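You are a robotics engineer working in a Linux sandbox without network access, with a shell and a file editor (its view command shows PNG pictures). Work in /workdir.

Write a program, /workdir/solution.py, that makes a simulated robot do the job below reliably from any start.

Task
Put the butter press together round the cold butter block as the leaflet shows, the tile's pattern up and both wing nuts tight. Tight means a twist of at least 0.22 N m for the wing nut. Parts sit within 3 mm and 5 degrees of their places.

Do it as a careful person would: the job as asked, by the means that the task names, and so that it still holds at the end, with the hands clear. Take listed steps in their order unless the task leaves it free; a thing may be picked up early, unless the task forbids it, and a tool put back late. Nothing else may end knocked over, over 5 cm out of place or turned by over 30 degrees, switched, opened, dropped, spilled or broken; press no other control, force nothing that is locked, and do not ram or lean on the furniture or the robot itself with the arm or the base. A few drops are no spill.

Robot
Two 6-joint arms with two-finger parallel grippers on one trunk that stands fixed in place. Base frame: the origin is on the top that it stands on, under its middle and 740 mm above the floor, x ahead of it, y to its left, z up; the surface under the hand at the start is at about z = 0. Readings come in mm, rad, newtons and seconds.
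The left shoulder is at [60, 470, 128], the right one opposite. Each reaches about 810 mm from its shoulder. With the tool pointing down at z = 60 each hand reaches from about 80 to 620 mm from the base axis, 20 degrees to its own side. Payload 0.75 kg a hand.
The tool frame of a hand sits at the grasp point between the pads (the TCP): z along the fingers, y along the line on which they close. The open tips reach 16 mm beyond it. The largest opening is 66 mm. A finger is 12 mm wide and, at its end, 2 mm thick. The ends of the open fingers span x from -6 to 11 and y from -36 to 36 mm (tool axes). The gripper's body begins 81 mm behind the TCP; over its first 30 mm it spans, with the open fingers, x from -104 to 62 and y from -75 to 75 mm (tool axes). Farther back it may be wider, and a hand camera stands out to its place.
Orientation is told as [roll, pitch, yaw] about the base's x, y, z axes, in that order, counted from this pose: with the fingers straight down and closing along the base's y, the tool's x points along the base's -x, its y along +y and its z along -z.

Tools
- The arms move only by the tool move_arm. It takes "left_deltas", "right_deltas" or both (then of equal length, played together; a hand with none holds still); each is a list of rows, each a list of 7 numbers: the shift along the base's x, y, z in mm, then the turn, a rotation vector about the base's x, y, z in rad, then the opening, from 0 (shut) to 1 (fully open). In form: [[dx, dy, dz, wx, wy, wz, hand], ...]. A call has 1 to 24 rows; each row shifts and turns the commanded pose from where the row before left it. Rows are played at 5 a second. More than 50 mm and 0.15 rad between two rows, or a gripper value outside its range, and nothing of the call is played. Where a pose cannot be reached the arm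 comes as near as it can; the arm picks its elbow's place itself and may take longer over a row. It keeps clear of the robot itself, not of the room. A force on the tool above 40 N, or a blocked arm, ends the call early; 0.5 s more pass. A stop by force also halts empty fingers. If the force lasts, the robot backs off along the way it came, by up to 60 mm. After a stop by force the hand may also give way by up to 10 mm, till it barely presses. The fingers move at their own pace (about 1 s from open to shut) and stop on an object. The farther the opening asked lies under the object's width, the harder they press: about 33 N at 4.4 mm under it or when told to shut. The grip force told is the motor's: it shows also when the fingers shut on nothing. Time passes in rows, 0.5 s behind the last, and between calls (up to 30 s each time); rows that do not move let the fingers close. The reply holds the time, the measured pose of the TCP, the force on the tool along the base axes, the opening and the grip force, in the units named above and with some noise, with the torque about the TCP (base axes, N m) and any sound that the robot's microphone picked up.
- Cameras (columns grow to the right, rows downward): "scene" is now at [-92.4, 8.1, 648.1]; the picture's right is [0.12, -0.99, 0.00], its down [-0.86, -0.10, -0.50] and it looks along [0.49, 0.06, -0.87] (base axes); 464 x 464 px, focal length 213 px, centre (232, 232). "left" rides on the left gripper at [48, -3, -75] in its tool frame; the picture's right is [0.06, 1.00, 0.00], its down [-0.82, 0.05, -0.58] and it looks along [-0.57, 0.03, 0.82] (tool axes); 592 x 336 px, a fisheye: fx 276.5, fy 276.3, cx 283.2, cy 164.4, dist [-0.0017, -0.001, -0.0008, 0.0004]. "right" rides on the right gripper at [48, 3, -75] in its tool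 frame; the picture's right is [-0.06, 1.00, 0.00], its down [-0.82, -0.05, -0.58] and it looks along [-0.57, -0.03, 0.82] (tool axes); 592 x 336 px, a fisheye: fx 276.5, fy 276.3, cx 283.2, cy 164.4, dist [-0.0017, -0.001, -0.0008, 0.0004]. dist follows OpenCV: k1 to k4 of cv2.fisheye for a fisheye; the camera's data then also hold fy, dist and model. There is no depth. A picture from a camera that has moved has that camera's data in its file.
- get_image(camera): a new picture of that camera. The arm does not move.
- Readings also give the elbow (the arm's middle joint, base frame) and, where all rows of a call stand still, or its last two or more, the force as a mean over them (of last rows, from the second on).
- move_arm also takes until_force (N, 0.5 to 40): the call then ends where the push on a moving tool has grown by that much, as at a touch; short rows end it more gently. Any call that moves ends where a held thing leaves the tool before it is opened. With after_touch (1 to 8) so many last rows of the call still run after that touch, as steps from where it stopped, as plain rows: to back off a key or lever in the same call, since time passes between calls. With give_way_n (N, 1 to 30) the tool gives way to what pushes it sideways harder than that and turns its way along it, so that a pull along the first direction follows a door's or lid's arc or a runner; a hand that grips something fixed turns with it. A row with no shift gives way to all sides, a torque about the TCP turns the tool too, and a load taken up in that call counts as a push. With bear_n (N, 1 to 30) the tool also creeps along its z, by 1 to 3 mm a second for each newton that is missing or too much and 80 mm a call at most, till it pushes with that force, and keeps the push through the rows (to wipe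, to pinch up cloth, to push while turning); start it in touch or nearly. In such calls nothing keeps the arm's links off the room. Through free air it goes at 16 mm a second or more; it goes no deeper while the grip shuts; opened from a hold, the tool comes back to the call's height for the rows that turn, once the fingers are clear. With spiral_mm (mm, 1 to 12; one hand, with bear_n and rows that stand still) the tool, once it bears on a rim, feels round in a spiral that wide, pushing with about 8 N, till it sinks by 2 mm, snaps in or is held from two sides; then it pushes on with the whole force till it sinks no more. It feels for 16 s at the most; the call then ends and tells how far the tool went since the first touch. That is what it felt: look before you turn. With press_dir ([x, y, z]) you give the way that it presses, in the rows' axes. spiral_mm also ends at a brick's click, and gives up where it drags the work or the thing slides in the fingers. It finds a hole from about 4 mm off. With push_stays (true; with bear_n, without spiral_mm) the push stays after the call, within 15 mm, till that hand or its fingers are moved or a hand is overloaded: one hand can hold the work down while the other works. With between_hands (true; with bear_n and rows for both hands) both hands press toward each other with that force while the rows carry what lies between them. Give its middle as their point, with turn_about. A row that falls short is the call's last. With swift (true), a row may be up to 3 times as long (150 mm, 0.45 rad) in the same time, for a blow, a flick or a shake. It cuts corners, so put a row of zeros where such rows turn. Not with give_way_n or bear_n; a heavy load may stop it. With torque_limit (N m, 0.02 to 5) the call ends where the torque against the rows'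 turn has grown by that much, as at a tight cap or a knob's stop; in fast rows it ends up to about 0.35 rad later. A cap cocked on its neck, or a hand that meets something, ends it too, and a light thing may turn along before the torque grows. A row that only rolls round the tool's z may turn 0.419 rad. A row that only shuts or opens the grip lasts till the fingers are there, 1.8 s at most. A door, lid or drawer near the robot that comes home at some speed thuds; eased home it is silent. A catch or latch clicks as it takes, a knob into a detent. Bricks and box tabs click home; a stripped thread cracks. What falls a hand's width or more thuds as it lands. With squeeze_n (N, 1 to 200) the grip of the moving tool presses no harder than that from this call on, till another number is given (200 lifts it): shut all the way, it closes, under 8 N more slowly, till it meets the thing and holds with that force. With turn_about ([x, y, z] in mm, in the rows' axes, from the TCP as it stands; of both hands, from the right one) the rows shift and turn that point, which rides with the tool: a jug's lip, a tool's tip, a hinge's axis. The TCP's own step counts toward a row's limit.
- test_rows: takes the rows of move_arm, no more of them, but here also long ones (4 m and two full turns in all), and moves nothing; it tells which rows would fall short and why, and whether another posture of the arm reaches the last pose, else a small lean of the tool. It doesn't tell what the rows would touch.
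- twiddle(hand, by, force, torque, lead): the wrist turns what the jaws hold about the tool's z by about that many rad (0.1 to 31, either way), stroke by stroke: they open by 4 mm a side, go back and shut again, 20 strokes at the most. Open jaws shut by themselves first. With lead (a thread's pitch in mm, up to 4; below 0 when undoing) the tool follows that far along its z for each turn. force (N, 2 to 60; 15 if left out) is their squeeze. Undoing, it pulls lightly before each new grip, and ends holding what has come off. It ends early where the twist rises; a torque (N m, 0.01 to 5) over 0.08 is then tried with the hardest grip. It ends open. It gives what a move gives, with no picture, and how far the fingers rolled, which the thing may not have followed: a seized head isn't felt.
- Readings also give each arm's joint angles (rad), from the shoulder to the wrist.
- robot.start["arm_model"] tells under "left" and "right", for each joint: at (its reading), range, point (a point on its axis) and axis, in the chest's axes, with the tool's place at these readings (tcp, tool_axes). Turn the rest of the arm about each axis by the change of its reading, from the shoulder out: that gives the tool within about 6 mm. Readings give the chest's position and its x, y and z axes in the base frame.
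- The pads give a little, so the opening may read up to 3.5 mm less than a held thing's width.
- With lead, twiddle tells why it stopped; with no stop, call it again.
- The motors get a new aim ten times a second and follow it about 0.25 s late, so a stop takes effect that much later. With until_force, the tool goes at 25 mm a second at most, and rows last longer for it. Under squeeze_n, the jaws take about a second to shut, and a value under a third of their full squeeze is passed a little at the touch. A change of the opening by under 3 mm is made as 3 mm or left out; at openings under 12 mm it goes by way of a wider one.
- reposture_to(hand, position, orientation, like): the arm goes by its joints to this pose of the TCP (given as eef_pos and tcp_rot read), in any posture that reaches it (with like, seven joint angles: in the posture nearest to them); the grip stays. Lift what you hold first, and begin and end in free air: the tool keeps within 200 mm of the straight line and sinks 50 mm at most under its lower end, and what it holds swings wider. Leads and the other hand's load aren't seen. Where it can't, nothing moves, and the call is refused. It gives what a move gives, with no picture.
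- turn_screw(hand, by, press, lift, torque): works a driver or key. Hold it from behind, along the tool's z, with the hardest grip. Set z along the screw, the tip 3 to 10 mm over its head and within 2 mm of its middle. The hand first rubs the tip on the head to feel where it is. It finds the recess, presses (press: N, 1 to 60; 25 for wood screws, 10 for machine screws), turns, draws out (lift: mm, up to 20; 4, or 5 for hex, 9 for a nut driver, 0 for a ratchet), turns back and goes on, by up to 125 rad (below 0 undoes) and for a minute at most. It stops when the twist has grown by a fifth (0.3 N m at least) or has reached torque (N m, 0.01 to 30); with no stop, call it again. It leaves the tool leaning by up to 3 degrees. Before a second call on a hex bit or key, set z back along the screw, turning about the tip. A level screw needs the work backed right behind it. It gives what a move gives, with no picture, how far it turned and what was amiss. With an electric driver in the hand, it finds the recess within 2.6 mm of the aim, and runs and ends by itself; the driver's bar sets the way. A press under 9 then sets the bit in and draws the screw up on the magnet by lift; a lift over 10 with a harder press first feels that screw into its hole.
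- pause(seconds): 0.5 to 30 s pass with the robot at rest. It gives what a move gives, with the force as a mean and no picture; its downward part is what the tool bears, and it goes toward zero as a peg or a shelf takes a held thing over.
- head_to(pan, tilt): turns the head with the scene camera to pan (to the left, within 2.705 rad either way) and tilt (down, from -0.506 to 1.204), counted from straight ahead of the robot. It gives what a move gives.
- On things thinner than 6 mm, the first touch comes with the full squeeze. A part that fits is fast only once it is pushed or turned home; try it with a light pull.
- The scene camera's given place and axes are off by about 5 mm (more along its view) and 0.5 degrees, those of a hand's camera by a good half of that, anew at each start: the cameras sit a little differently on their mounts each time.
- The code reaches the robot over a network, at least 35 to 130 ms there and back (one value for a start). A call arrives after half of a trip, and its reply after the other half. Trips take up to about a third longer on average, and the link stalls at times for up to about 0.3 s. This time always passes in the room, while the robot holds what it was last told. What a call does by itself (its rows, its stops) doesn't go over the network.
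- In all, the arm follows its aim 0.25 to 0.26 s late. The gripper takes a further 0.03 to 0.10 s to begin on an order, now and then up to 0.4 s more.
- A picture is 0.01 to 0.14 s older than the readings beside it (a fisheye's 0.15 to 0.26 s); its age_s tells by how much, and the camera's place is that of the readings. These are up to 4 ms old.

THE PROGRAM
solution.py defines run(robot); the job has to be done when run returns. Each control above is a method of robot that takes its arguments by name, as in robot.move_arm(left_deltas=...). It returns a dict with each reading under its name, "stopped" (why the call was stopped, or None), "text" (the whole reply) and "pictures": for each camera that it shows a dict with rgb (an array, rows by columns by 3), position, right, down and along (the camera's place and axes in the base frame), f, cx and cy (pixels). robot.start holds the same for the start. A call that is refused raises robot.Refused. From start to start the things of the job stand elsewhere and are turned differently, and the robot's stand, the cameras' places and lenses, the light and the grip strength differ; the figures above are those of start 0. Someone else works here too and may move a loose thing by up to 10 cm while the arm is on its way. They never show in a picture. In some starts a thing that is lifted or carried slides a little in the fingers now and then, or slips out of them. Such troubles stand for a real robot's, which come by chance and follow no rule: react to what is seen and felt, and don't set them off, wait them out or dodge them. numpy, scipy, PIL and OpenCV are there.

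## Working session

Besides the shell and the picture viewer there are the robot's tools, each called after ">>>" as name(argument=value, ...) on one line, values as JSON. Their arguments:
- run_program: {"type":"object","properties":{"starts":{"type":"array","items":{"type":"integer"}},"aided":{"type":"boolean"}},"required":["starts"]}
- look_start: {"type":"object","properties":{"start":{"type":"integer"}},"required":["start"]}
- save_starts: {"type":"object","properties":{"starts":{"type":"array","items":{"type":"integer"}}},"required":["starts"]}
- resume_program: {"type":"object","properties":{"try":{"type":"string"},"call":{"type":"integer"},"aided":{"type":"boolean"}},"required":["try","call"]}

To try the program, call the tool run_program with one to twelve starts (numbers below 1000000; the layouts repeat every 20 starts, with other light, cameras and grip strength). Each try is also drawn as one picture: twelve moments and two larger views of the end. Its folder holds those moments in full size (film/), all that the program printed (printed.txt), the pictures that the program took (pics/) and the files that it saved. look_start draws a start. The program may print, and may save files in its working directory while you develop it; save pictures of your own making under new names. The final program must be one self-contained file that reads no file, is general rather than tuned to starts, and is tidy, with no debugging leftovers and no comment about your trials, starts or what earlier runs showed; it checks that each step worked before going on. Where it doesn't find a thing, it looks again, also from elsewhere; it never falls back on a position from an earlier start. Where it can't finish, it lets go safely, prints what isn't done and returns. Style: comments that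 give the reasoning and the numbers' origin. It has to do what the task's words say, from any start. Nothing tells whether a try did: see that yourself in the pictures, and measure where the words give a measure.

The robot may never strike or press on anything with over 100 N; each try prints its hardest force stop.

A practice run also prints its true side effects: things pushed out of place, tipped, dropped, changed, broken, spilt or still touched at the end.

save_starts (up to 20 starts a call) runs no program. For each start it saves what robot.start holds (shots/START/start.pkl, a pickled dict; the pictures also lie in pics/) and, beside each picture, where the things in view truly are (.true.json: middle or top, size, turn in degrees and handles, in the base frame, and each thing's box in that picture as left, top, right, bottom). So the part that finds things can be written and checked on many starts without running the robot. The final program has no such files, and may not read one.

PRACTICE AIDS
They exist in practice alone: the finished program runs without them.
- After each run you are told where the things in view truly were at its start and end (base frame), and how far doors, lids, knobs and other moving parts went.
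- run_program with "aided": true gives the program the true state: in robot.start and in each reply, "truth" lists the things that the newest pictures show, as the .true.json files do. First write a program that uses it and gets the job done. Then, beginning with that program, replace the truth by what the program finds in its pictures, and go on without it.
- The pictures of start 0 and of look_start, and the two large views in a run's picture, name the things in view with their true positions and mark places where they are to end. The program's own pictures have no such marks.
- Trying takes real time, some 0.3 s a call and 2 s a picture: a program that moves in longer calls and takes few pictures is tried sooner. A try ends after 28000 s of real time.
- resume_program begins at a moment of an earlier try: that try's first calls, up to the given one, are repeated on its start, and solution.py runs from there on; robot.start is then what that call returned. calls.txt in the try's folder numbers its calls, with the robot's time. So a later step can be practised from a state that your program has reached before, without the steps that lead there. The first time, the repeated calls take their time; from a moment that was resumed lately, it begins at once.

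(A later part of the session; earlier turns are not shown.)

```bash
cd /workdir/dev; sed -n 1,380p p6_job.py
```

```text
from p5_table import *  # DEV

# ---------------------------------------------------------------------------
# The job
# ---------------------------------------------------------------------------

ATTEMPTS = 8
# A push of 2 N finds a rim, and is too light to turn a part in the fingers.
FEEL = dict(bear_n=2.0, press_dir=[0, 0, -1])
# A full grip on the very edge of a part shoots it away like a pip.
GENTLE = 12
# The costs of a grip at which the fingers come within about 2 mm of something
# else, and at which the room that they need is 12 mm short.
CRAMPED, HOPELESS = 30, 160
# The offsets across the wiggle, in mm, at which a part is tried in turn.
ACROSS = (0, -1.2, 1.5, 0, 3, -2.2, 1.5, 0)
# The fingers go into the base's two slots, leaning so that the body passes the rods.
BASE_GRIPS = [flip @ tips(x=x, z=23, lean=lean) for x, lean in ((0, 0.19), (-45, -0.2)) for flip in ring(2)]
# The fingers turn a nut by its hub. Once that slips, they catch its wings,
# 0.7 rad later. A stroke has to be longer than that, and short enough for the
# gripper to swing clear of the head's post.
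ON_HUB, SHORTEST_STROKE, LONGEST_STROKE = tips(x=-4, z=5), 1.05, 3.85
# The twist to be read on a tight nut, in N m. The task asks for 0.22; the
# reading holds some 0.1 of the wrist's friction, and peaks of 0.4 come and go.
TIGHT = 0.7


def screwed(angle):
    """How a nut moves when it is turned clockwise."""
    return shift(z=-PITCH * angle / (2 * np.pi)) @ turn(z=-angle)


def prying(path, grip):
    """How hard it is on a grip to drag the base along a path. The base's friction
    acts some 80 mm from its middle; held near one end, it trails round by itself.
    The fingers bear 0.4 of the twist of a turn on the spot, or 0.7 of the pull
    straight along the slots."""
    steps = np.linalg.inv(path[:-1]) @ path[1:]
    x, y, arc = steps[:, 0, 3], steps[:, 1, 3], 80 * steps[:, 1, 0]
    load = np.hypot((arc - y * grip[0, 3] / 80) / 0.4, x / 0.7) / np.sqrt(x * x + y * y + arc * arc + 1)
    return 3 * np.sum(np.maximum(load - 1, 0) ** 2)


class Job(Table):

    # -- Sliding the base to where both arms reach all of it ----------------

    def awkward(self, base):
        """Beyond 520 mm from its shoulder a hand can hardly point down, and
        the gripper needs room between the near rod and the post."""
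        far = [self.hand_for(kind).gap((base @ seat)[:, 3]) - 520 for kind in KINDS for seat in kind.seats]
        near = [135 - np.linalg.norm(apply(base, (i * ROD_X, 0, 0))[:2]) for i in BOTH]
        return np.sum(np.square(np.maximum(far + near + near, 0))) / 50

    def plan_slide(self):
        """The hand, its grip, and the poses of the base on a clear way to the
        best free spot; nothing if that is hardly better than where it is."""
        start = flat(self.right.base)
        points = np.vstack([part.points[::3] for part in self.loose] + [apply(mat, MAT.points) for mat in self.mats]
                           + [apply(self.leaflet, CARD[CARD[:, 2] < 30]), POST[POST[:, 2] < 10]])

        def crowded(base):
            room = np.max(np.abs(apply(inv(base), points)[:, :2]) - BASE.half[:2], 1).min()
            return max(18 - room, 0) ** 2 / 10

        goal = min((shift(x, y) @ turn(z=yaw) for x, y, yaw in product(
            range(200, 251, 10), range(-10, 61, 10), np.arange(-0.5, 0, 0.1))),
            key=lambda base: self.awkward(base) + crowded(base))
        log("slide", self.awkward(start), "->", self.awkward(goal), crowded(goal), mm(goal))
        if self.awkward(start) < self.awkward(goal) + 15:
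            return None

        def plan(x, y, yaw, end):
            via, path = shift(x, y) @ between(start, end, 0.5) @ turn(z=yaw), [start]
            for a, b in ((start, via), (via, end)):
                count = int(max(distance(a, b) / 12, abs(heading(inv(a) @ b)) / 0.08)) + 1
                path += [between(a, b, (i + 1) / count) for i in range(count)]
            return len(path) / 3 + sum(map(crowded, path)) + min(prying(path, grip) for grip in BASE_GRIPS), path

        detours = product(range(-60, 61, 15), range(-60, 61, 15), np.arange(-3, 4) / 6, goal @ ring(2))
        _, path = min((plan(*detour) for detour in detours), key=lambda pair: pair[0])
        hand, grip = min(product(self.hands, BASE_GRIPS), key=lambda pair: prying(path, pair[1])
                         + max(pair[0].strain(base @ pair[1]) for base in path))
        log(" plan", _, len(path), hand.side, max(hand.strain(base @ grip) for base in path), grip[0, 3], np.array([prying(path, grip) for grip in BASE_GRIPS]))
        return hand, grip, path[1:]

    def slide_base(self):
        for _ in range(5):
            plan = self.plan_slide()
            if plan is None:
                break
            self.drag(*plan)
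        for hand in self.hands:
            hand.base = hand.base @ turn(z=np.pi * (hand.base[0, 0] < 0))
        if self.awkward(self.right.base) > 60:
            raise Mishap("the base does not come within reach")

    def follow_base(self, hand, guess, doubt):
        """Sees where the base has got to, and tells the other hand too."""
        self.base_moved(hand, guess)
        self.see_base(hand, doubt)
        seen, hand.base = hand.base, guess
        self.base_moved(hand, seen)

    def drag(self, hand, grip, path):
        self.other(hand).park()
        self.go(hand, shift(z=45) @ hand.base @ grip, 62)
        self.see_base(hand)
        if distance(hand.base, path[0]) > 30:
            raise Mishap("the base has been moved")
        hand.settle(shift(z=14) @ hand.base @ grip, within=1, tries=3)
        hand.play([hand.command(shift(z=-1.5) @ hand.base @ grip)], pace=5, still=2)
        log(" at grip", mm(inv(hand.base @ grip) @ hand.tool), hand.force)
        hand.play([], 0, still=6, squeeze_n=200)
        hand.aim, grip, level = hand.read(), inv(flat(hand.base)) @ hand.tool, hand.tool[2, 3]
        # The soft arm trails by up to 60 mm, and the base twists in the fingers by
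        # up to 0.4 rad. So the command takes a lead (x, y, and the turn as an arc
        # of 100 mm), by what the camera sees.
        lead, lift, slid, done = np.zeros(3), 0.0, 0.0, 0
        for _ in range(2 * len(path) + 6):
            wanted = path[done] @ shift(slid) @ shift(*grip[:3, 3])
            # At some 90 mm behind its command the arm counts as blocked.
            pull = lead[:2] + (wanted - hand.tool)[:2, 3]
            lead -= np.r_[pull * max(1 - 78 / np.linalg.norm(pull), 0), lead[2] - np.clip(lead[2], -45, 45)]
            # It is neither to press the base down nor to let the fingers creep out.
            lift += np.clip(0.4 * hand.force[2] - 2 * max(hand.tool[2, 3] - level - 0.5, 0), -4, 4)
            before = flat(hand.tool)
            hand.play([hand.command(shift(*lead[:2], lift) @ wanted @ turn(z=lead[2] / 100) @ pose(grip[:3, :3]))],
                      pace=8, still=2)
            if hand.width < 50:
                break
            self.follow_base(hand, flat(hand.tool) @ inv(before) @ hand.base, [0.015, 0.015, 0.04, 3, 2, 1.5])
            now = flat(hand.base)
            slid = (inv(now) @ hand.tool - grip)[0, 3]
            miss = np.r_[(path[done] @ grip - now @ grip)[:2, 3], 100 * heading(inv(now) @ path[done])]
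            log("   step", done, miss.round(1), lead.round(), "slid", round(slid), heading(inv(now) @ hand.tool @ inv(grip)), hand.force.round(), hand.tool[2, 3] - level, DEV.truth(None))
            # Farther along the slots, the gripper's body would meet a rod.
            if abs(slid) > 22 or done == len(path) - 1 and self.awkward(now) < self.awkward(path[-1]) + 5:
                break
            # A lead that has carried the base too far is mostly given up at once.
            lead = np.where(np.sign(lead) * miss < -5, 0.4 * lead, lead) + 0.6 * miss
            done += done < len(path) - 1 and np.linalg.norm(miss) < 16
        hand.play([hand.command(shift(z=2 + 12 * (hand.width < 50)) @ hand.tool)], pace=10, still=2)
        hand.play([], FULL_OPENING, still=4)
        hand.rise(60)
        self.follow_base(hand, hand.base, [0.01, 0.01, 0.03, 4, 4, 2])
        log(" base now", mm(hand.base), DEV.truth(None))

    # -- Taking a part ------------------------------------------------------

    def above_ground(self, tool, *widths):
        """A pose, raised as far as the fingertips need while they close."""
        corners = apply(tool, [finger(TIP_CORNERS, side, width) for side in BOTH for width in widths])
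        return shift(z=max(np.max(self.ground(corners) + 0.5 - corners[..., 2]), 0)) @ tool

    def final_grips(self, part):
        """Grips that take a part the way it is put in, if need be with the
        fingers barely open."""
        kind = part.kind
        if slope(part.place) < 0.8:
            for spin, (cost, opening) in product(ring(kind.symmetry), [(0, kind.opening), (12, kind.width + 5)]):
                tool = part.place @ spin @ kind.grip
                raised = self.above_ground(tool, kind.width, opening)
                # Every grip is some 10 mm deep.
                cost += distance(tool, raised) + 30 * max(distance(tool, raised) - 6, 0) + 10 * abs(tool[2, 1])
                yield Grip(cost, raised, kind.width, opening, part.place @ spin)

    def turning_grips(self, part, urge):
        """Grips that pinch a part at some lean, to set it down at another. The
        greater the urge, the more it counts that this gets it nearer to upright."""
        kind, leans = part.kind, np.arange(-0.9, 0.91, 0.1)
        ups = np.array([pointing_down(0, lean)[2, :3] for lean in leans])
        for ends in apply(part.place, np.reshape(kind.pinches, (-1, 2, 3))):
            for a, b in (ends, ends[::-1]):
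                width = np.linalg.norm(b - a)
                x, y, z = (b - a) / width
                for roll, lean in product([0, z / 2, z], leans) if abs(z) < 0.45 else ():
                    # The tips' lower corner goes 8 mm below the pinch, if it can.
                    attitude = turn(z=np.arctan2(-x, y)) @ turn(x=roll) @ pointing_down(0, lean)
                    tool = shift(*(a + b) / 2 - (0, 0, 8)) @ attitude @ shift(-4 - np.clip(10 * lean, -5, 5), 0, -17)
                    raised = self.above_ground(tool, width, width + 5)
                    depth = 9.5 - distance(tool, raised) - abs(z - roll) * width / 2
                    left_to_do = np.min(kind.unrest(ups @ (inv(tool) @ part.place)[:3, :3]) + 3 * leans ** 2)
                    yield Grip(max(4 - depth, 0) ** 2 / 2 + 25 * abs(z - roll) + urge * left_to_do + lean ** 2,
                               raised, width, width + kind.room, part.place, depth < 5)

    def grasp(self, hand, part, grip):
        kind, shape = part.kind, part.kind.shape
        self.tried.append(grip.tool)
        self.go(hand, shift(z=32) @ grip.tool, min(grip.opening + 10, FULL_OPENING))
        hand.settle(shift(z=20) @ grip.tool, within=1.5, tries=3)
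        # A last look from the very posture of the grip. It tells little of depth.
        picture = hand.look()
        picture.others = self.things(hand, part)
        found = search(kind.shown([picture]), shape, grip.place, [0.01, 0.01, 0.01, 1.5, 1.5, 1.5])
        DEV.draw(self, picture, shape, found.place)  # DEV
        moved = shift(*(apply(found.place, shape.middle) - part.middle) * (1, 1, 0.5))
        log(" near", found.score, moved[:3, 3])
        if found.score < kind.plain - 0.1:
            self.lose(part)
        part.place, tool = moved @ grip.place, moved @ grip.tool
        hand.play(hand.line(hand.aim, hand.command(tool)), grip.opening, pace=8, still=2, until_force=18)
        if grip.low:
            hand.play([], grip.width + 5, still=2)
            hand.play([], still=3, **FEEL)
            hand.slide((0, 0, 2), still=0)
        at = mm(inv(tool) @ hand.tool)  # DEV
        hand.play([], 0, still=8, squeeze_n=min(kind.squeeze, GENTLE) if grip.low else kind.squeeze)
        log(" shut", hand.width, at, hand.force)
        if hand.width < 4:
            self.lose(part)
        if abs(hand.width + 1 - grip.width) > 5:
            raise Mishap(f"the fingers did not close on the {kind.name}")
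        self.loose.remove(part)
        hand.held, hand.grip, hand.span = kind, inv(tool) @ part.place, hand.width
        hand.hold(inv(hand.tool) @ part.place)
        hand.rise(35)

    def free_spot(self, hand):
        """A spot with room for the load and the fingers, on even ground and
        within easy reach. Pale parts show best on a mat, and only what lies
        between the mats is sure to be table."""
        radius = np.linalg.norm(hand.held.shape.half)
        rims = np.vstack([apply(mat, MAT.points)[:, :2] for mat in self.mats])
        spots, sides = grid(hand, 15).reshape(-1, 3), ConvexHull(rims).equations
        spots = spots[np.all(spots[:, :2] @ sides[:, :2].T + sides[:, 2] < -radius / 2, 1)]
        spots[:, 2] = self.ground(spots)
        room = KDTree(self.obstacles(hand)[:, :2]).query(spots[:, :2])[0] - radius
        to_edge = KDTree(rims).query(spots[:, :2])[0]
        off = np.abs(np.linalg.norm((spots - hand.shoulder)[:, :2], axis=1) - 350)
        cost = (4 * np.maximum(30 - room, 0) - np.minimum(room, 100) / 2 + 3 * np.maximum(radius + 10 - to_edge, 0)
                + (off / 25) ** 2 + 40 * (spots[:, 2] == 0))
        return spots[cost.argmin()]

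    def lay_down(self, hand):
        """Sets the load down on a free spot: upright if the arm can lean far
        enough, else lying across the arm, ready for the next grip."""
        kind, shape = hand.held, hand.held.shape
        picture = hand.look()
        found = search([picture], shape, hand.tool @ hand.grip, [0.06, 0.06, 0.06, 2, 2, 2])
        DEV.draw(self, picture, shape, found.place)  # DEV
        log(" in hand", found.score, mm(inv(hand.tool @ hand.grip) @ found.place))
        if found.score > 0.55:
            hand.grip = inv(hand.tool) @ found.place
        spot = self.free_spot(hand)
        outward, opening, grips = (spot - hand.shoulder)[:2], hand.width + 2 + kind.room, []
        for yaw, lean in product(np.arange(16) * np.pi / 8, np.arange(-1, 1.01, 0.04)):
            part = Part(kind, pointing_down(yaw, lean) @ hand.grip)
            down = shift(*spot - (*part.middle[:2], part.points[:, 2].min()))
            tool = self.above_ground(down @ pointing_down(yaw, lean), hand.width, opening)
            cost = kind.unrest(part.place[2, :3]) + 5 * abs(part.place[:2, 2] @ outward) / np.linalg.norm(outward)
            grips.append(Grip(cost + distance(tool, down), tool, hand.width, opening))
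        cost, tool, *_ = self.choose(hand, grips)
        part = Part(kind, tool @ hand.grip)
        log(" lay", cost, spot, "slope", slope(part.place), "lean", np.arcsin(-tool[2, 0]))
        self.go(hand, shift(z=25) @ tool)
        hand.settle(shift(z=10) @ tool, within=2, tries=2)
        hand.held = None
        self.loose.append(part)
        hand.play([hand.command(shift(z=-0.5) @ tool)], pace=4, still=2)
        hand.play([], hand.width + 8, still=5)
        hand.play([], opening, still=2)
        if shape is END_BOARD:
            # A finger may be in a notch that is open only below.
            hand.slide(-25 * hand.tool[:3, 2], pace=5)
        hand.rise(40)
        return part

    def best_grip(self, hand, part, urge, *gone):
        """The best grip on a part, were some others gone, and whether it is
        the one for putting it in."""
        final = self.choose(hand, self.final_grips(part), part, *gone)
        turning = self.choose(hand, self.turning_grips(part, urge) if final.cost > 10 else [], part, *gone)
        log(" grips", final.cost, turning.cost, turning.width, turning.low, *[other.kind.name for other in gone])
        return (final, True) if final.cost < turning.cost + 10 else (turning, False)

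    def pick(self, hand, part, may_make_room=True):
        """Takes a part the way it is put in. If need be, it first moves a
        neighbour out of the way, or turns the part over."""
        for urge in range(1, 7):
            if not self.inspect(hand, part):
                self.lose(part)
            grip, is_final = self.best_grip(hand, part, urge)
            if grip.cost > CRAMPED + 10 * urge and may_make_room:
                costs = {other: self.best_grip(hand, part, urge, other)[0].cost for other in self.loose
                         if other is not part and np.linalg.norm(other.middle - part.middle) < 160}
                if min(costs.values(), default=np.inf) < grip.cost - 20:
                    self.pick(hand, min(costs, key=costs.get), False)
                    self.lay_down(hand)
                    continue
            if grip.cost > HOPELESS:
                break
            self.grasp(hand, part, grip)
            if is_final:
                return
            part = self.lay_down(hand)
        raise Mishap(f"there is no grip on the {part.kind.name}")

    # -- Putting a part in --------------------------------------------------

    def watch(self, hand):
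        """Brings a hand to where it sees the press obliquely, from its side."""
        back = tips(x=-185, z=60, lean=0.7)
        views = [Grip(cost, flat(hand.base) @ turn(z=-angle * hand.outward) @ back)
                 for cost, angle in ((0, 0.95), (2, 0.75), (2, 1.15), (8, 1.3), (10, 2.0), (10, 2.2))]
        view = self.choose(hand, views).tool
        if distance(hand.tool, view) > 20:
            # It stays among the tried poses only if the hand fails to get there.
            self.tried.append(view)
            self.go(hand, view, FULL_OPENING)
            self.tried.pop()
            hand.slide((0, 0, 0))
            self.see_base(hand, ROUGHLY)

    def measure(self, hand, low=False):
        """Sees where the base is, and how the load sits in the fingers. A
        hand's own camera sees the boards edge on, so the other one helps."""
        kind = hand.held
        if hand.has_lost():
            raise Mishap(f"the {kind.name} has slipped")
        # From low down, fingers and parts hide too much of the base.
        picture = hand.look() if low and kind.own_eye else self.see_base(hand, [0.002, 0.002, 0.006, 1.5, 1.5, 0.5])
        if not kind.own_eye:
            picture = self.see_base(self.other(hand))
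            mask_fingers(picture, picture.hand.base @ inv(hand.base) @ hand.tool, hand.width)
        # The pads centre the load, so the doubt lies in the plane between them;
        # but a nut can spin on its round hub.
        base, doubt = picture.hand.base, np.array([0.006, 0.06, 0.12 if kind.shape is NUT else 0.006, 3, 0.3, 2])
        found = search([self.hide(picture, hand)], kind.shape, base @ self.load(hand), doubt)
        if found.score < 0.65:
            slid = search([picture], kind.shape, base @ self.load(hand), 3 * doubt, 8)
            found = slid if slid.score > found.score + 0.1 else found
        DEV.draw(self, picture, kind.shape, found.place)  # DEV
        grip = inv(hand.tool) @ hand.base @ inv(base) @ found.place
        log(" held", found.score, found.share, mm(inv(hand.grip) @ grip))
        if found.score > kind.plain and found.share > 0.2:
            hand.hold(grip)

    def over(self, hand, seat):
        """The load's pose, counted from its seat."""
        return inv(seat) @ self.load(hand)

    def feel_in(self, hand, seat, lean, sweep):
        """Rests the leaning load on the rim and wiggles it till it sinks. The
        wiggle is wider than the arm's play, and sets it upright on the way."""
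        kind = hand.held
        hand.play([], still=4, **FEEL)
        log(" press", mm(self.over(hand, seat)), hand.force)
        foot = flat(hand.base) @ shift(*(inv(hand.base) @ hand.tool @ hand.foot)[:3, 3])
        middle, hand.aim = inv(foot) @ hand.tool, hand.read()

        def height():
            return self.over(hand, seat)[2, 3]

        def wiggle(row, size=1):
            x, y, spin = size * np.sin(2 * np.pi * row / np.array([48, -12, 8]))
            back = lean * np.clip(row / 12 - 1, 0, 1)
            return hand.command(foot @ shift(*sweep * (x, y))
                                @ turn(back[1], -back[0], min(2 / kind.shape.half[0], 0.04) * spin) @ middle)

        row, before = 0, 0
        trace = []  # DEV
        while height() > kind.loose and row < 32 + 2 * (kind.entry - kind.loose):
            before = height()
            hand.play([wiggle(row + i + 1) for i in range(6)], **FEEL)
            row += 6
            trace.append(f"{height():.1f}({self.over(hand, seat)[0, 3]:.1f},{self.over(hand, seat)[1, 3]:.1f})")  # DEV
            while kind.loose < height() < before - 5:
                before, row = height(), max(row, 24)
                hand.play([wiggle(row, 0)], still=4, **FEEL)
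                trace.append(f"d{height():.1f}")  # DEV
        # What is in is let down rather than dropped.
        before = max(before, kind.loose + 1)
        while kind.drop < height() < before - 1:
            before = height()
            hand.play([wiggle(24, 0)], still=1 + 2 * (before > 12), **FEEL)
            trace.append(f"h{height():.1f}/{hand.force[2]:.0f}")  # DEV
        log("  ", *trace)
        # The arm gives by 1 mm for 2 N; the command comes up by as much.
        hand.play([shift(z=max(hand.force[2], 0) / 2) @ wiggle(24, 0)], pace=3, still=1)
```

```bash
cd /workdir/dev; sed -n 380,725p p6_job.py
```

```text
        hand.play([shift(z=max(hand.force[2], 0) / 2) @ wiggle(24, 0)], pace=3, still=1)
        hand.aim = hand.read()

    def put(self, hand, seat):
        kind, obstacles = hand.held, self.obstacles(hand)
        # Outward from the middle of the press, or else toward the shoulder.
        outward = np.where(seat[:2, 3], np.sign(seat[:2, 3]), (-1, hand.outward))
        lean = outward * kind.lean

        def tool_at(seat, height, across=0.0):
            return (hand.base @ shift(*outward * np.add(kind.aside, (0, across)), height) @ shift(*seat[:3, 3])
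                    @ turn(-lean[1], lean[0]) @ pose(seat[:3, :3]) @ inv(hand.grip))

        seat = min((seat @ spin for spin in ring(kind.turns)),
                   key=lambda seat: self.trouble(hand, tool_at(seat, kind.loose), kind.width + 4, obstacles))
        # A part that goes down past others keeps off them at first. It does so
        # along the arm, so that the shoulder need not swing back afterwards.
        along = (hand.base @ seat)[:2, 3] - hand.shoulder[:2]
        passes = kind.hover > kind.entry + 10
        off = shift(*3.5 * passes * np.sign(along @ hand.base[:2, 1] * outward[1]) * along / np.linalg.norm(along))
        self.go(hand, tool_at(seat, kind.hover + 15))
        for across in ACROSS:
            hand.settle(tool_at(seat, kind.hover + 3), within=2, tries=2)
            self.measure(hand)
            hand.settle(off @ tool_at(seat, kind.hover, across), within=0.8)
            if passes:
                for tool in (off @ tool_at(seat, kind.entry + 22, across), tool_at(seat, kind.entry + 4, across)):
                    hand.aim = between(hand.aim, hand.read(), 0.7)
                    hand.play([hand.command(tool)], pace=8, still=2)
            log(" hover", across, mm(self.over(hand, seat)))
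            if np.hypot(*self.over(hand, seat)[:2, 3]) > 12:
                raise Mishap(f"the {kind.name} sits too askew in the fingers to reach its place")
            self.feel_in(hand, seat, lean, outward * kind.sweep)
            log(" ->", mm(self.over(hand, seat)))
            # The part may have slid up in the fingers instead of going down.
            if self.over(hand, seat)[2, 3] < kind.loose + 3:
                self.measure(hand, low=True)
            place = self.over(hand, seat)
            highest = place[2, 3] + np.abs(place[2, :2]) @ kind.shape.half[:2]
            if highest < kind.loose + 3 and np.hypot(*place[:2, 3]) < (5 if lean.any() else 1.6):
                break
            hand.rise(kind.hover + 3 - place[2, 3])
        else:
            raise Mishap(f"the {kind.name} does not go in")
        # The fingers open wide only when they are clear of the neighbours.
        hand.held, self.astray = None, hand.tool[:3, 3]
        hand.play([], kind.width + 4, still=5)
        hand.rise(18, pace=5)
        hand.slide((0, 0, 30), still=0)
        if not self.sits(hand, kind, seat):
            raise Mishap(f"the {kind.name} is not in its place")

    def sits(self, hand, kind, seat):
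        """Whether a part is seen in its seat, if need be from a second side.
        One that is seen beside or above it is noted as loose."""
        pictures, shape = [], kind.shape
        spin = 0.3 if shape is NUT else 0.02
        # From above, the bar hides too much of the base.
        for eye in (self.other(hand) if shape is BAR else hand, hand):
            self.look_at(hand, Part(kind, hand.base @ seat), *pictures) if eye is hand else self.watch(eye)
            picture = self.hide(self.see_base(eye, ROUGHLY, [(shape, eye.base @ seat)]))
            picture.camera = inv(eye.base) @ picture.camera
            picture.others = [(other, inv(eye.base) @ place) for other, place in picture.others]
            pictures.append(picture)
            found = search(pictures, shape, seat, [0.02, 0.02, spin, 1.5, 1.5, 2])
            if found.score < 0.7:
                high = search(pictures, shape, shift(z=10) @ seat, [0.08, 0.08, max(spin, 0.05), 4, 4, 8], 8)
                found = high if high.score > found.score + 0.1 and high.place[2, 3] > seat[2, 3] - 3 else found
            for picture in pictures: DEV.draw(self, picture, shape, found.place)  # DEV
            miss = inv(seat @ shift(*shape.middle)) @ found.place @ shift(*shape.middle)
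            log(" sits", found.score, found.share, mm(miss), DEV.truth(Part(kind, hand.base @ found.place)))
            # A part that has missed its seat rests at least 8 mm higher with
            # one end. Only the butter has nothing to guide it sideways.
            down = miss[2, 3] + np.abs(miss[2, :2]) @ shape.half[:2] < 5 and slope(miss) < 0.15
            if found.score > kind.seated and down and np.hypot(*miss[:2, 3]) < (3.5 if any(kind.sweep) else 2.5):
                self.placed.append(Part(kind, shift(*seat[:3, 3]) @ turn(z=heading(found.place))))
                return True
        if found.score > kind.seated:
            self.loose.append(Part(kind, hand.base @ found.place))
        return False

    def fetch(self, kind):
        """Takes up a part of a kind, and returns the hand that holds it."""
        while self.missing(kind):
            self.look_for(kind)
        # First what lies on the press, then what is nearest.
        hand = self.hand_for(kind)
        part = min((part for part in self.loose if part.kind is kind),
                   key=lambda part: hand.gap(part.middle) - 1000 * (distance(part.place, hand.base) < 150))
        hand = self.hand_to_fetch(part, hand)
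        self.other(hand).park() if kind.own_eye else self.watch(self.other(hand))
        self.pick(hand, part)
        return hand

    def fit_part(self, kind, seat):
        log("==", kind.name, seat[:2, 3], "call", self.robot.n, "t", self.right.readings["t"])
        hand = self.hand_for(kind)
        if self.missing(kind) and np.linalg.norm(self.astray - (hand.base @ seat)[:3, 3]) < 120:
            # What was lost over its seat may have fallen into it.
            self.other(hand).park()
            if self.sits(hand, kind, seat):
                return
        self.put(self.fetch(kind), seat)

    # -- The butter in its box ----------------------------------------------

    def see_butter(self, hand):
        """How far the butter is off the middle. Seen from straight above, none
        of its edges is behind a board."""
        butter = next(part for part in self.placed if part.kind.shape is BUTTER)
        eye = flat(hand.base) @ shift(z=255)
        views = [Grip(5 * (lean + 0.5), eye @ pointing_down(yaw, lean) @ shift(*-hand.mount[:3, 3]))
                 for yaw in (0, np.pi) for lean in (-0.5, -0.4)]
        self.go(hand, self.choose(hand, views).tool, FULL_OPENING)
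        hand.slide((0, 0, 0))
        picture = self.hide(self.see_base(hand, ROUGHLY), butter)
        found = search([picture], BUTTER, hand.base @ butter.place, [0.003, 0.003, 0.02, 2.5, 2.5, 0.3])
        DEV.draw(self, picture, BUTTER, found.place)  # DEV
        log(" butter", found.score, found.share, mm(inv(hand.base) @ found.place), DEV.butter())
        if found.score < 0.5:
            raise Mishap("the butter is not seen in its box")
        return (found.place - hand.base)[:3, 3] * (1, 1, 0)

    def draw_butter(self, hand, step):
        """Draws the butter along by its top, which sticks to the fingertips
        more than it does to the tile. Only the wrist moves: its friction is
        worth 1 mm at the tips, and that of the shoulder 5 mm."""
        ways = [Grip(0, hand.base @ spin @ tips(z=BUTTER_TOP + 6), opening=20) for spin in ring(2)]
        over = self.choose(hand, ways).tool
        self.go(hand, shift(z=20) @ over, 20)
        hand.settle(over, within=1.5, tries=2)
        hand.play([], still=6, **FEEL)
        hand.aim, start, length = hand.read(), (hand.tool @ hand.foot)[:3, 3], np.linalg.norm(step)
        wrist = shift(*apply(hand.aim, (0, 0, -WRIST_TO_TCP)))
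        swing = wrist @ turn(*0.003 * np.cross(hand.aim[:3, 2], step / length)) @ inv(wrist)
        trace = []  # DEV
        for _ in range(14):
            hand.play([swing @ hand.aim])
            trace.append(((hand.tool @ hand.foot)[:3, 3] - start).round(1))  # DEV
            if ((hand.tool @ hand.foot)[:3, 3] - start) @ step / length > 0.8 * length:
                break
        log("  drawn", step, *trace[-2:], len(trace), hand.force)
        hand.rise(20, pace=4)

    def centre_butter(self):
        """The boards have shoved the butter about on their way in, and the bar
        may add 1 mm to that."""
        self.right.park()
        for allowed in (1.3, 1.3, 1.5, 1.5, 1.8, 1.8):
            miss = self.see_butter(self.left)
            if np.linalg.norm(miss) < allowed:
                return
            self.draw_butter(self.left, -miss)
        raise Mishap("the butter does not come to the middle")

    # -- The wing nuts ------------------------------------------------------

    def see_nut(self, hand, nut, spin):
        """Sees how a nut is turned. Its height follows from that, and better
        than from the picture. Returns how far the base has been dragged."""
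        picture, guess = self.hide(hand.look(), nut), hand.base @ nut.place
        found = search([picture], NUT, guess, [0.01, 0.01, spin, 1.5, 1.5, 2])
        if found.score < 0.6:
            wide = orient([picture], NUT, apply(guess, NUT.middle), ring(8, np.pi), [0.02, 0.02, 0.2, 4, 4, 4])
            found = wide if wide.score > found.score + 0.05 else found
        DEV.draw(self, picture, NUT, found.place)  # DEV
        log("  nut", found.score, mm(inv(guess) @ found.place)[2:], nut.place[2, 3] - COLLAR_TOP, DEV.truth(Part(nut.kind, found.place)))
        if found.score < 0.45:
            raise Mishap("a wing nut is not seen on its rod")
        drift = found.place[:2, 3] - guess[:2, 3]
        hand.base = shift(*drift) @ hand.base
        nut.place = nut.place @ screwed(QUARTER - (heading(inv(guess) @ found.place) + QUARTER) % np.pi)
        return drift

    def stroke(self, hand, nut, angle):
        """Turns the nut that a hand holds. Tells whether it has become tight."""
        first = hand.wrist
        snug = hand.roll(angle, 0.3 if nut.place[2, 3] > COLLAR_TOP + 1.5 else 0.1,
                         sink=-screwed(angle)[2, 3], torque_limit=0.12)
        log(" stroke", angle, hand.wrist - first, hand.width, hand.force, hand.twist, snug)
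        trace = []  # DEV
        # Small steps, since the soft wrist winds up by some 4 N m a radian.
        for _ in range(snug * int((first + angle + 0.25 - hand.wrist) / 0.05)):
            hand.roll(0.05, 0.06, still=2)
            trace.append(f"{hand.wrist - first:.2f}:{hand.twist:.2f}/{hand.width:.1f}{hand.readings.pop('sound', '')}")  # DEV
            if hand.twist > TIGHT:
                break
        if trace: log("  ", *trace)  # DEV
        tight = snug and hand.twist > TIGHT
        nut.place = nut.place @ screwed(hand.wrist - first)
        if snug:
            hand.roll(-0.1, 0.06)
        return tight

    def put_back(self, hand, nut):
        """A nut that has not yet caught its thread may have come off the rod."""
        self.placed, self.astray = [part for part in self.placed if part is not nut], (hand.base @ nut.place)[:3, 3]
        if not self.sits(hand, nut.kind, nut.place):
            self.fit_part(nut.kind, min(nut.kind.seats, key=lambda seat: distance(seat, nut.place)))
        nut.place, self.placed[-1] = self.placed[-1].place, nut

    def screw(self, nut, lowest=None):
        """Turns a nut down in half turns till it is tight, or at a height."""
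        log("== screw", lowest, "call", self.robot.n, "t", self.right.readings["t"])
        hand = self.hand_for(nut.kind)
        self.find_base()
        self.other(hand).park()
        obstacles, bias = self.obstacles(hand, nut), np.zeros(3)
        # The rod and the collar are meant to be between the fingers.
        obstacles = obstacles[np.linalg.norm((obstacles - (hand.base @ nut.place)[:3, 3])[:, :2], axis=1) > 15]

        def tool_at(wrist):
            tool = shift(*bias) @ hand.base @ nut.place @ ON_HUB
            return tool @ turn(z=wrist - hand.joints(tool)[5])

        def start():
            """The wrist's angle at which the fingers are about square to the wings."""
            square = hand.joints(hand.base @ nut.place @ ON_HUB)[5]
            return end - min(SHORTEST_STROKE + (end - SHORTEST_STROKE - square) % np.pi, LONGEST_STROKE)

        # All strokes end at the wrist's angle that leaves the most room.
        sweep = np.linspace(0, LONGEST_STROKE, 10)
        end = min(np.arange(1.4, 2.7, 0.2),
                  key=lambda end: sum(self.trouble(hand, tool_at(end - back), 56, obstacles) for back in sweep))
        log(" end", end, np.array([self.trouble(hand, tool_at(end - back), 56, obstacles) for back in sweep]))
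        self.go(hand, shift(z=40) @ tool_at(start()), 60)
        self.see_base(hand, ROUGHLY)
        try:
            self.see_nut(hand, nut, 0.15)
        except Mishap:
            self.put_back(hand, nut)
            raise
        for _ in range(26):
            if abs(start() - hand.wrist) > 0.5:
                hand.roll(start() - hand.wrist, 0.4, still=2)
            hand.play([hand.command(tool_at(start()))], 56, pace=8, still=1)
            # Far out, friction may hold the arm 6 mm too high or too low.
            if distance(hand.tool, tool_at(start())) > 2.5:
                log("  resettle", mm(inv(tool_at(start())) @ hand.tool))
                hand.settle(tool_at(start()), rise=6, within=1.2, tries=3)
            hand.play([], 0, still=5, squeeze_n=200)
            if abs(hand.width - 16) > 3:
                # Lower down is the wider collar, and higher up the thinner rod.
                log("  missed", hand.width)
                bias[2] += 3 * np.sign(hand.width - 16)
                hand.play([], 56, still=4)
                self.see_nut(hand, nut, 0.3)
                continue
            left = (nut.place[2, 3] - lowest) * 2 * np.pi / PITCH if lowest else np.inf
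            done = left < end - hand.wrist + 0.5
            done |= self.stroke(hand, nut, np.clip(left, 0, end - hand.wrist))
            hand.play([], 56, still=4)
            if done:
                self.see_nut(hand, nut, 0.4)
                return hand.rise(35)
            hand.roll(start() - hand.wrist, 0.4, still=2)
            # A hand that turns beside the rod's axis drags the base along.
            bias[:2] -= 0.4 * self.see_nut(hand, nut, 0.1)
            hand.aim = between(hand.aim, hand.read(), 0.8)
        raise Mishap("a wing nut does not get tight")

    def tighten(self, first, second):
        """One nut alone would only rock the bar, so the first stops at its
        height. Then they take turns till one of them hardly gives any more."""
        self.persist(self.screw, first, COLLAR_TOP - 0.2)
        for nut in (second, first) * 4:
            before = nut.place[2, 3]
            self.persist(self.screw, nut)
            log(" gave", before - nut.place[2, 3])
            if before - nut.place[2, 3] < PITCH / 8:
                break
        else:
            raise Mishap("the wing nuts do not stay tight")
        if max(first.place[2, 3], second.place[2, 3]) > COLLAR_TOP + 3:
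            raise Mishap("a wing nut binds before it is down on its collar")

    # -- The whole ----------------------------------------------------------

    def recover(self):
        """After a mishap: frees and lifts the hands, and lays down their loads."""
        for hand in self.hands:
            hand.aim = hand.read()
            if hand.held:
                hand.play([], still=5)
            if hand.has_lost():
                hand.held, self.astray = None, hand.tool[:3, 3]
            if not hand.held:
                hand.play([], hand.width + 10, still=4)
            if hand.tool[2, 3] < 170:
                hand.rise(min(170 - hand.tool[2, 3], 80))
        for hand in self.hands:
            if hand.held:
                self.lay_down(hand)

    def persist(self, step, *arguments):
        """Does a step, and does it again after each mishap."""
        for attempt in range(ATTEMPTS):
            try:
                if attempt:
                    self.recover()
                if attempt and self.mats:
                    self.find_base()
                return step(*arguments)
            except Mishap as mishap:
                print(f"Trouble: {mishap}.")
        raise Mishap("too many attempts have failed")

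    def assemble(self):
        self.persist(self.survey)
        DEV.save("survey", self)  # DEV
        self.persist(self.slide_base)
        DEV.save("slid", self)  # DEV
        for kind in KINDS:
            if kind.shape is BAR:
                self.persist(self.centre_butter)
            for seat in kind.seats:
                self.persist(self.fit_part, kind, seat)
                DEV.save(f"{len(self.placed)}", self)  # DEV
        self.tighten(*self.placed[-2:])

    def left_to_do(self):
        counts = {kind.name: len(kind.seats) - sum(part.kind is kind for part in self.placed) for kind in KINDS}
        steps = [f"putting in {count} x {name}" for name, count in counts.items() if count]
        return [*steps, "tightening the wing nuts"]

    def withdraw(self):
        """Lays down what is still held, and takes both hands clear."""
        for _ in range(3):
            try:
                self.recover()
                for hand in self.hands:
                    hand.park()
                return
            except Mishap as mishap:
                print(f"Trouble: {mishap}.")
        print("The hands could not be taken clear.")


def run(robot):
    job = Job(robot)
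    try:
        job.assemble()
        print("The butter press is together, and both wing nuts are tight.")
    except Mishap as mishap:
        print(f"Giving up: {mishap}. Not done: {', '.join(job.left_to_do())}.")
    job.withdraw()
```

```bash
cd /workdir/dev; cat p1_arm.py; cat p4_hand.py
```

```text
from collections import namedtuple
from copy import copy
from dataclasses import dataclass
from functools import lru_cache
from itertools import product

import cv2
import numpy as np
from scipy.optimize import least_squares
from scipy.spatial import ConvexHull, KDTree
from scipy.spatial.transform import Rotation
np.set_printoptions(precision=2, suppress=True, linewidth=170)  # DEV
def mm(p): return (six(p) * [1e3, 1e3, 1e3, 1, 1, 1]).round(1)  # DEV
def log(*a): print(*[round(float(x), 2) if isinstance(x, (float, np.floating)) else x for x in a])  # DEV
class DEV: draw = save = truth = butter = staticmethod(lambda *a: None)  # DEV


class Mishap(Exception):
    """A step did not go as planned. It may be tried again."""


class Slip(Mishap):
    """The robot has felt something leave its fingers."""


# ---------------------------------------------------------------------------
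# Poses: 4 x 4 matrices, in mm and rad
# ---------------------------------------------------------------------------


def pose(rotation=np.eye(3), place=(0, 0, 0)):
    result = np.eye(4)
    result[:3, :3], result[:3, 3] = rotation, place
    return result


def shift(x=0, y=0, z=0):
    return pose(place=(x, y, z))


def turn(x=0, y=0, z=0):
    """The turn by a rotation vector."""
    return pose(cv2.Rodrigues(np.array([x, y, z], float))[0])


def nudge(step):
    """The pose for six numbers: a rotation vector and a shift."""
    return shift(*step[3:]) @ turn(*step[:3])


def six(p):
    """The inverse of nudge."""
    return np.r_[Rotation.from_matrix(p[:3, :3]).as_rotvec(), p[:3, 3]]


def inv(p):
    return pose(p[:3, :3].T, -p[:3, :3].T @ p[:3, 3])


def apply(p, points):
    return np.asarray(points, float) @ p[:3, :3].T + p[:3, 3]


def heading(p):
    return np.arctan2(p[1, 0], p[0, 0])


def flat(p):
    """A pose, set level on the table."""
    return shift(*p[:2, 3]) @ turn(z=heading(p))


def slope(p):
    """The angle between a pose's z and the vertical."""
    return np.arccos(np.clip(p[2, 2], -1, 1))


def distance(a, b):
    return np.linalg.norm(a[:3, 3] - b[:3, 3])


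def between(a, b, share):
    step = six(inv(a) @ b)
    return a @ nudge(share * step)


def ring(count, span=2 * np.pi):
    """Turns about z, spread evenly."""
    return [turn(z=span * i / count) for i in range(count)]


def pointing_down(yaw=0, lean=0):
    """The tool's turn when it faces along yaw, its fingers leaning ahead."""
    return turn(z=yaw) @ turn(y=np.pi - lean)


# ---------------------------------------------------------------------------
# The arms
# ---------------------------------------------------------------------------

# Link lengths and joint ranges as in robot.start["arm_model"]. Here the
# shoulder and elbow angles count from the upright and the straight arm.
UPPER_ARM, FOREARM, WRIST_TO_TCP = 305.9, 300.0, 200.0
JOINT_LOW = np.array([-3.0, -1.55, 0.22, -2.0, 0.25, -2.98])
JOINT_HIGH = np.array([3.0, 1.38, 2.85, 2.0, 2.12, 2.98])
FULL_OPENING = 66.0
# A joint stays where it is while its command is within about 0.01 rad (the
# shoulder) or 0.006 rad (the others). These steps cross that band both ways.
TAKE_UP = np.array([0.020, 0.030, 0.016, 0.020, 0.020, 0.025])


class Arm:
    """One arm. Poses given to it and by it are true ones, as far as its joint
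    offsets are known; `aim` is the command, in the robot's own terms."""

    def __init__(self, robot, side, readings):
        self.robot, self.side, self.readings = robot, side, readings
        model = robot.start["arm_model"][side]
        self.shoulder = np.add(model["point"][1], robot.start["chest position"])
        self.offsets = np.zeros(6)
        self.aim = self.sent = self.read()
        self.opening = FULL_OPENING

    def forward(self, q):
        upper = turn(z=q[0]) @ turn(y=q[1])
        fore = upper @ turn(y=q[2])
        tool = fore @ turn(z=q[3]) @ turn(y=q[4]) @ turn(z=q[5])
        tool[:3, 3] = (self.shoulder + UPPER_ARM * upper[:3, 2]
                       + FOREARM * fore[:3, 2] + WRIST_TO_TCP * tool[:3, 2])
        return tool

    def stretch(self, tool):
        """The distance from the shoulder to the wrist."""
        return np.linalg.norm(apply(tool, (0, 0, -WRIST_TO_TCP)) - self.shoulder)

    def joints(self, tool):
        """Joint angles for a pose; out of reach, those of the straight arm."""
        x, y, z = apply(tool, (0, 0, -WRIST_TO_TCP)) - self.shoulder
        cosine = (x * x + y * y + z * z - UPPER_ARM ** 2 - FOREARM ** 2) / (2 * UPPER_ARM * FOREARM)
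        elbow = np.arccos(np.clip(cosine, -1, 1))
        swing = np.arctan2(y, x)
        lift = np.arctan2(np.hypot(x, y), z) - np.arctan2(
            FOREARM * np.sin(elbow), UPPER_ARM + FOREARM * np.cos(elbow))
        wrist = (turn(z=swing) @ turn(y=lift + elbow))[:3, :3].T @ tool[:3, :3]
        return np.array([swing, lift, elbow, np.arctan2(wrist[1, 2], wrist[0, 2]),
                         np.arccos(np.clip(wrist[2, 2], -1, 1)), np.arctan2(wrist[2, 1], -wrist[2, 0])])

    def reaches(self, tool):
        q = self.joints(tool) - self.offsets
        return bool(np.all(q > JOINT_LOW) and np.all(q < JOINT_HIGH))

    def read(self):
        roll_pitch_yaw = self.readings[self.side + "_tcp_rot"]
        return pose(Rotation.from_euler("xyz", roll_pitch_yaw).as_matrix(),
                    self.readings[self.side + "_eef_pos"]) @ pointing_down()

    def true(self, read):
        return self.forward(self.joints(read) + self.offsets)

    def command(self, tool):
        return self.forward(self.joints(tool) - self.offsets)

    @property
    def tool(self):
        return self.true(self.read())

    @property
    def wrist(self):
        return self.joints(self.tool)[5]

    @property
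    def width(self):
        return self.readings[self.side + "_gripper_width"]

    @property
    def force(self):
        return np.array(self.readings[self.side + "_wrist_force"])

    @property
    def twist(self):
        """The torque against a clockwise turn, seen from above."""
        return self.readings[self.side + "_torque"][2]

    def send(self, steps, opening, **options):
        """Plays rows of six numbers. Tells whether a torque limit ended them;
        any other stop is a mishap."""
        if opening is not None:
            self.opening = float(np.clip(opening, 0, FULL_OPENING))
        for first in range(0, len(steps), 24):
            rows = [[*map(float, step), self.opening / FULL_OPENING] for step in steps[first:first + 24]]
            try:
                self.readings.update(self.robot.move_arm(**{self.side + "_deltas": rows}, **options))
            except self.robot.Refused as refusal:
                self.readings["stopped"] = str(refusal)
            for row in rows:
                self.sent = turn(*row[3:6]) @ self.sent
            stopped = self.readings["stopped"] or ""
            if stopped or "out of reach" in self.readings["text"]:
                # Either way the robot's command is no longer the one sent.
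                short, self.aim, self.sent = distance(self.aim, self.read()), self.read(), self.read()
                log("  !", self.robot.n, stopped[:90], short)
                if "torque grew" in stopped:
                    return True
                if stopped or short > 25:
                    raise (Slip if "left the tool" in stopped else Mishap)(stopped or "a place is out of reach")
                break
        return False

    def play(self, aims, opening=None, still=0, pace=40.0, **options):
        """Runs through commanded poses, at most `pace` mm a row, and then
        stands still for some rows."""
        steps = []
        for aim in aims:
            spin = six(aim @ inv(self.aim))[:3]
            count = int(max(distance(aim, self.aim) / pace, np.linalg.norm(spin) / 0.14)) + 1
            steps += [np.r_[aim[:3, 3] - self.aim[:3, 3], spin] / count] * count
            self.aim = aim
        return self.send(steps + [np.zeros(6)] * still, opening, **options)

    def roll(self, angle, pace, opening=None, sink=0.0, still=0, **options):
        """Turns the last joint alone, at most `pace` rad a row."""
        count = int(abs(angle) / pace) + 1
        self.aim = shift(z=-sink) @ self.aim @ turn(z=angle)
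        steps = [np.r_[0, 0, -sink, angle * self.sent[:3, 2]] / count] * count
        return self.send(steps + [np.zeros(6)] * still, opening, **options)

    def fold(self):
        """Draws in an arm that is within 20 mm of being straight. Rows may
        find no way to bend it from there, so it goes by its joints."""
        for _ in range(3):
            start = self.read()
            if self.stretch(start) < UPPER_ARM + FOREARM - 20:
                return
            goal = shift(*0.15 * (self.shoulder - start[:3, 3])[:2], 30) @ start
            angles = Rotation.from_matrix((goal @ inv(pointing_down()))[:3, :3]).as_euler("xyz")
            try:
                self.readings.update(self.robot.reposture_to(
                    hand=self.side, position=goal[:3, 3].tolist(), orientation=angles.tolist(),
                    like=self.readings[self.side + "_joint angles"]))
            except self.robot.Refused as refusal:
                raise Mishap(str(refusal))
            self.aim = self.sent = self.read() if self.readings["stopped"] else goal
            log(" fold", mm(inv(goal) @ self.read()), self.readings[self.side + "_joint angles"], self.readings["stopped"])

    def swing(self, start, goal):
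        """Poses from one to another with all joints moving evenly, which
        stays within reach and within the joints' ranges."""
        a, b = self.joints(start), self.joints(goal)
        count = int(np.max(np.abs(b - a) / [0.06, 0.06, 0.08, 0.12, 0.12, 0.12])) + 1
        return [self.forward(a + (b - a) * (i + 1) / count) for i in range(count)]
from p3_parts import *  # DEV

# ---------------------------------------------------------------------------
# A hand: its camera, its calibration and its moves
# ---------------------------------------------------------------------------

# How far the joints' true angles may lie from their readings (one sigma).
OFFSET_DOUBT = np.array([0.015, 0.012, 0.012, 0.06, 0.03, 0.05])
VERBOSE = False  # DEV
ANY_POSE = np.array([0.1, 0.1, 0.1, 9, 9, 9])
TURN_ROUND = np.array([0, 0.022, 0.008, 0, 0.008, 0])
CLEAR_HEIGHT = ROD_TOP + 30


class Hand(Arm):
    def __init__(self, robot, side, readings):
        super().__init__(robot, side, readings)
        data = robot.start["pictures"][side]
        left, _, right = np.linalg.svd(np.transpose([data["right"], data["down"], data["along"]]))
        self.mount = inv(self.read()) @ pose(left @ right, data["position"])
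        # The kind of part that it holds, and that part's pose in the tool's axes.
        self.held, self.grip = None, np.eye(4)
        # The fingers' opening when they took it.
        self.span = 0.0
        # Where this hand sees the base. The two hands differ by some mm.
        self.base = None
        self.outward = np.sign(self.shoulder[1])

    def snap(self):
        picture = Picture(self.robot.get_image(camera=self.side)["pictures"][self.side], self.tool @ self.mount)
        picture.hand, picture.read, picture.width = self, self.read(), self.width
        return picture

    def look(self):
        picture = self.snap()
        mask_fingers(picture, self.tool, picture.width)
        return picture

    def hold(self, grip):
        """Notes how the load sits. The pads centre it and square it up, so
        only its shifts along them and its turn between them are taken."""
        about = shift(*(self.grip @ shift(*self.held.shape.middle))[:3, 3])
        _, pitch, _, x, _, z = six(inv(about) @ grip @ inv(self.grip) @ about)
        self.grip = about @ nudge([0, pitch, 0, x, 0, z]) @ inv(about) @ self.grip

    def has_lost(self):
        return bool(self.held) and self.width < 0.6 * self.span

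    def update(self, pictures):
        """Tells pictures anew where they were taken from."""
        for picture in pictures:
            picture.camera = self.true(picture.read) @ self.mount

    def find_mount(self, pictures):
        """Finds where the camera sits from the open fingers in its pictures.
        In the mean of several, only the fingers stay sharp."""
        mean = Picture(dict(pictures[0].data, rgb=np.mean([p.rgb for p in pictures], 0, np.float32)), self.mount)
        found = search([mean], finger_edges(pictures[0].width), np.eye(4), [0.005] * 3 + [3] * 3)
        if found.score > 0.6:
            self.mount = inv(found.place) @ self.mount
        self.update(pictures)
        for picture in pictures:
            mask_fingers(picture, self.true(picture.read), picture.width)

    def gap(self, point):
        """How far a point is from the shoulder, seen from above."""
        return np.linalg.norm(point[:2] - self.shoulder[:2])

    def strain(self, tool):
        """How awkward a pose is for the arm."""
        q = self.joints(tool)
        return 100 * (not self.reaches(tool)) + max(self.stretch(tool) - 560, 0) / 10 + 0.3 * q[5] ** 2 + q[3] ** 2

    @property
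    def foot(self):
        """What leads the way down, in the tool's axes."""
        return self.grip @ shift(z=self.held.foot) if self.held else shift(z=17)

    def within_reach(self, aim):
        """A commanded pose, leaned about its foot as far as the arm needs."""
        foot = shift(*(aim @ self.foot)[:3, 3])
        out = aim[:2, 3] - self.shoulder[:2]
        axis = np.array([out[1], -out[0], 0]) / np.linalg.norm(out)
        for lean in np.arange(0, 1.0, 0.01):
            leaned = foot @ turn(*lean * axis) @ inv(foot) @ aim
            if self.stretch(leaned) < 594 and self.joints(leaned)[4] < JOINT_HIGH[4]:
                return leaned
        return aim

    def play(self, aims, *arguments, **options):
        aims = [self.within_reach(aim) for aim in aims]
        try:
            return super().play(aims, *arguments, **options)
        except Slip:
            # It also stops so for a part that is set down or let go.
            if self.held:
                raise
            return super().play(aims[-1:], *arguments, **options)

    def line(self, start, goal, pitch=30):
        count = int(distance(start, goal) / pitch) + 1
        return [self.within_reach(between(start, goal, (i + 1) / count)) for i in range(count)]

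    def raised(self, aim, height):
        """A commanded pose, lifted till fingers and load are above a height."""
        load = [apply(self.grip, self.held.shape.points)] if self.held else []
        lowest = apply(self.true(aim), np.vstack([BODY_CORNERS, TIP_CORNERS, *load]))[:, 2].min()
        return shift(z=max(height - lowest, 0)) @ aim

    def route(self, goal, height):
        """The commanded poses up to a height, across, and down to a pose. The
        way down is slow, so that a force stop would come in time."""
        start, goal = self.aim, self.command(goal)
        up, down = self.line(start, self.raised(start, height)), self.line(goal, self.raised(goal, height), 18)
        return up, self.swing(up[-1], down[-1]), down[-2::-1] + [self.within_reach(goal)]

    def travel(self, goal, opening=None, height=CLEAR_HEIGHT):
        self.play(sum(self.route(goal, height), []), opening, still=2)

    def park(self):
        spot = shift(260, 450 * self.outward, 260) @ pointing_down()
        if distance(self.tool, spot) > 30:
            self.travel(spot)

    def settle(self, goal, opening=None, rise=10.0, within=0.3, tries=4):
        """Comes to a pose precisely. Friction holds each joint short of its
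        command, so every try backs off and lets all joints arrive from the
        side that they keep on the way down; what is missing is added. Arrivals
        scatter by about 0.5 mm, so a small miss is only half believed."""
        goal = self.within_reach(self.command(goal))
        q = self.joints(goal)
        way = np.where(self.joints(shift(z=-10) @ goal) - q < -0.001, -1, 1)
        back = shift(z=rise) @ self.forward(q - way * TAKE_UP)
        for _ in range(tries):
            self.play([back, back] + [between(back, goal, share) for share in (0.55, 0.85, 1)], opening, still=2)
            miss = six(inv(goal @ self.foot) @ self.read() @ self.foot)
            size = np.linalg.norm(miss * [30, 30, 60, 1, 1, 0.3])
            self.aim = between(goal, self.read(), 1 if size > 2 else 0.5)
            if VERBOSE: print("   settle", (miss * [1e3, 1e3, 1e3, 1, 1, 1]).round(2))  # DEV
            if size < within:
                break

    def slide(self, step, opening=None, pace=10.0, still=2, **options):
        """Shifts the command by a step in the robot's axes."""
        self.play(self.line(self.aim, shift(*step) @ self.aim), opening, still, pace, **options)

    def rise(self, height, pace=8.0):
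        """Lifts the tool straight up after a way down. The joints that turn
        round first cross their friction together, else the tool veers by 5 mm."""
        goal, q = self.tool[2, 3] + height, self.joints(self.aim)
        way = np.sign(np.round(self.joints(shift(z=10) @ self.aim) - q, 3))
        start = self.forward(q + way * TURN_ROUND)
        self.play([start] + self.line(start, shift(z=height) @ start), pace=pace, still=0)
        if self.tool[2, 3] < goal - 3:
            self.slide((0, 0, goal - self.tool[2, 3]), pace=pace, still=0)


# One look at a thing: the hand, its joint readings, the thing's middle in the
# tool's axes, and the weights that make a miss there a number of sigmas.
Sighting = namedtuple("Sighting", "hand joints local weight")


def sighting(picture, shape, found):
    # Beyond a fit's own doubt, the arm's play moves the camera by this much.
    doubt = np.linalg.inv(found.told + 1e-3 * np.eye(6)) + np.diag(np.square([0.002] * 3 + [0.4] * 3))
    return Sighting(picture.hand, picture.hand.joints(picture.read),
                    picture.hand.mount @ inv(picture.camera) @ found.place @ shift(*shape.middle),
                    np.linalg.cholesky(np.linalg.inv(doubt)).T)


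def calibrate(hands, things):
    """Finds the joint offsets under which things that lie on the table are
    seen level, at its height, and in one place from every side. Each thing
    comes as its shape and its sightings. Returns their poses."""
    count = 6 * len(hands)
    start = np.r_[np.ravel([hand.offsets for hand in hands]), np.zeros(4 * len(things))]
    scale = np.r_[np.tile(OFFSET_DOUBT, len(hands)), [10, 10, 1, 0.03] * len(things)]

    def seen(view, x):
        return view.hand.forward(view.joints + x[:count].reshape(-1, 6)[hands.index(view.hand)]) @ view.local

    first = [flat(seen(views[0], start) @ shift(*-shape.middle)) for shape, views in things]

    def places(x):
        return [shift(*step[:3]) @ place @ turn(z=step[3]) for place, step in zip(first, x[count:].reshape(-1, 4))]

    def misses(x):
        result = [(x / scale)[:count], x[count + 2::4]]
        for (shape, views), place in zip(things, places(x)):
            result += [view.weight @ six(inv(seen(view, x)) @ place @ shift(*shape.middle)) for view in views]
        return np.concatenate(result)

    x = least_squares(misses, start, x_scale=scale, loss="soft_l1", f_scale=2, max_nfev=30).x
    for hand, offsets in zip(hands, x[:count].reshape(-1, 6)):
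        hand.offsets = offsets
    return places(x)
```

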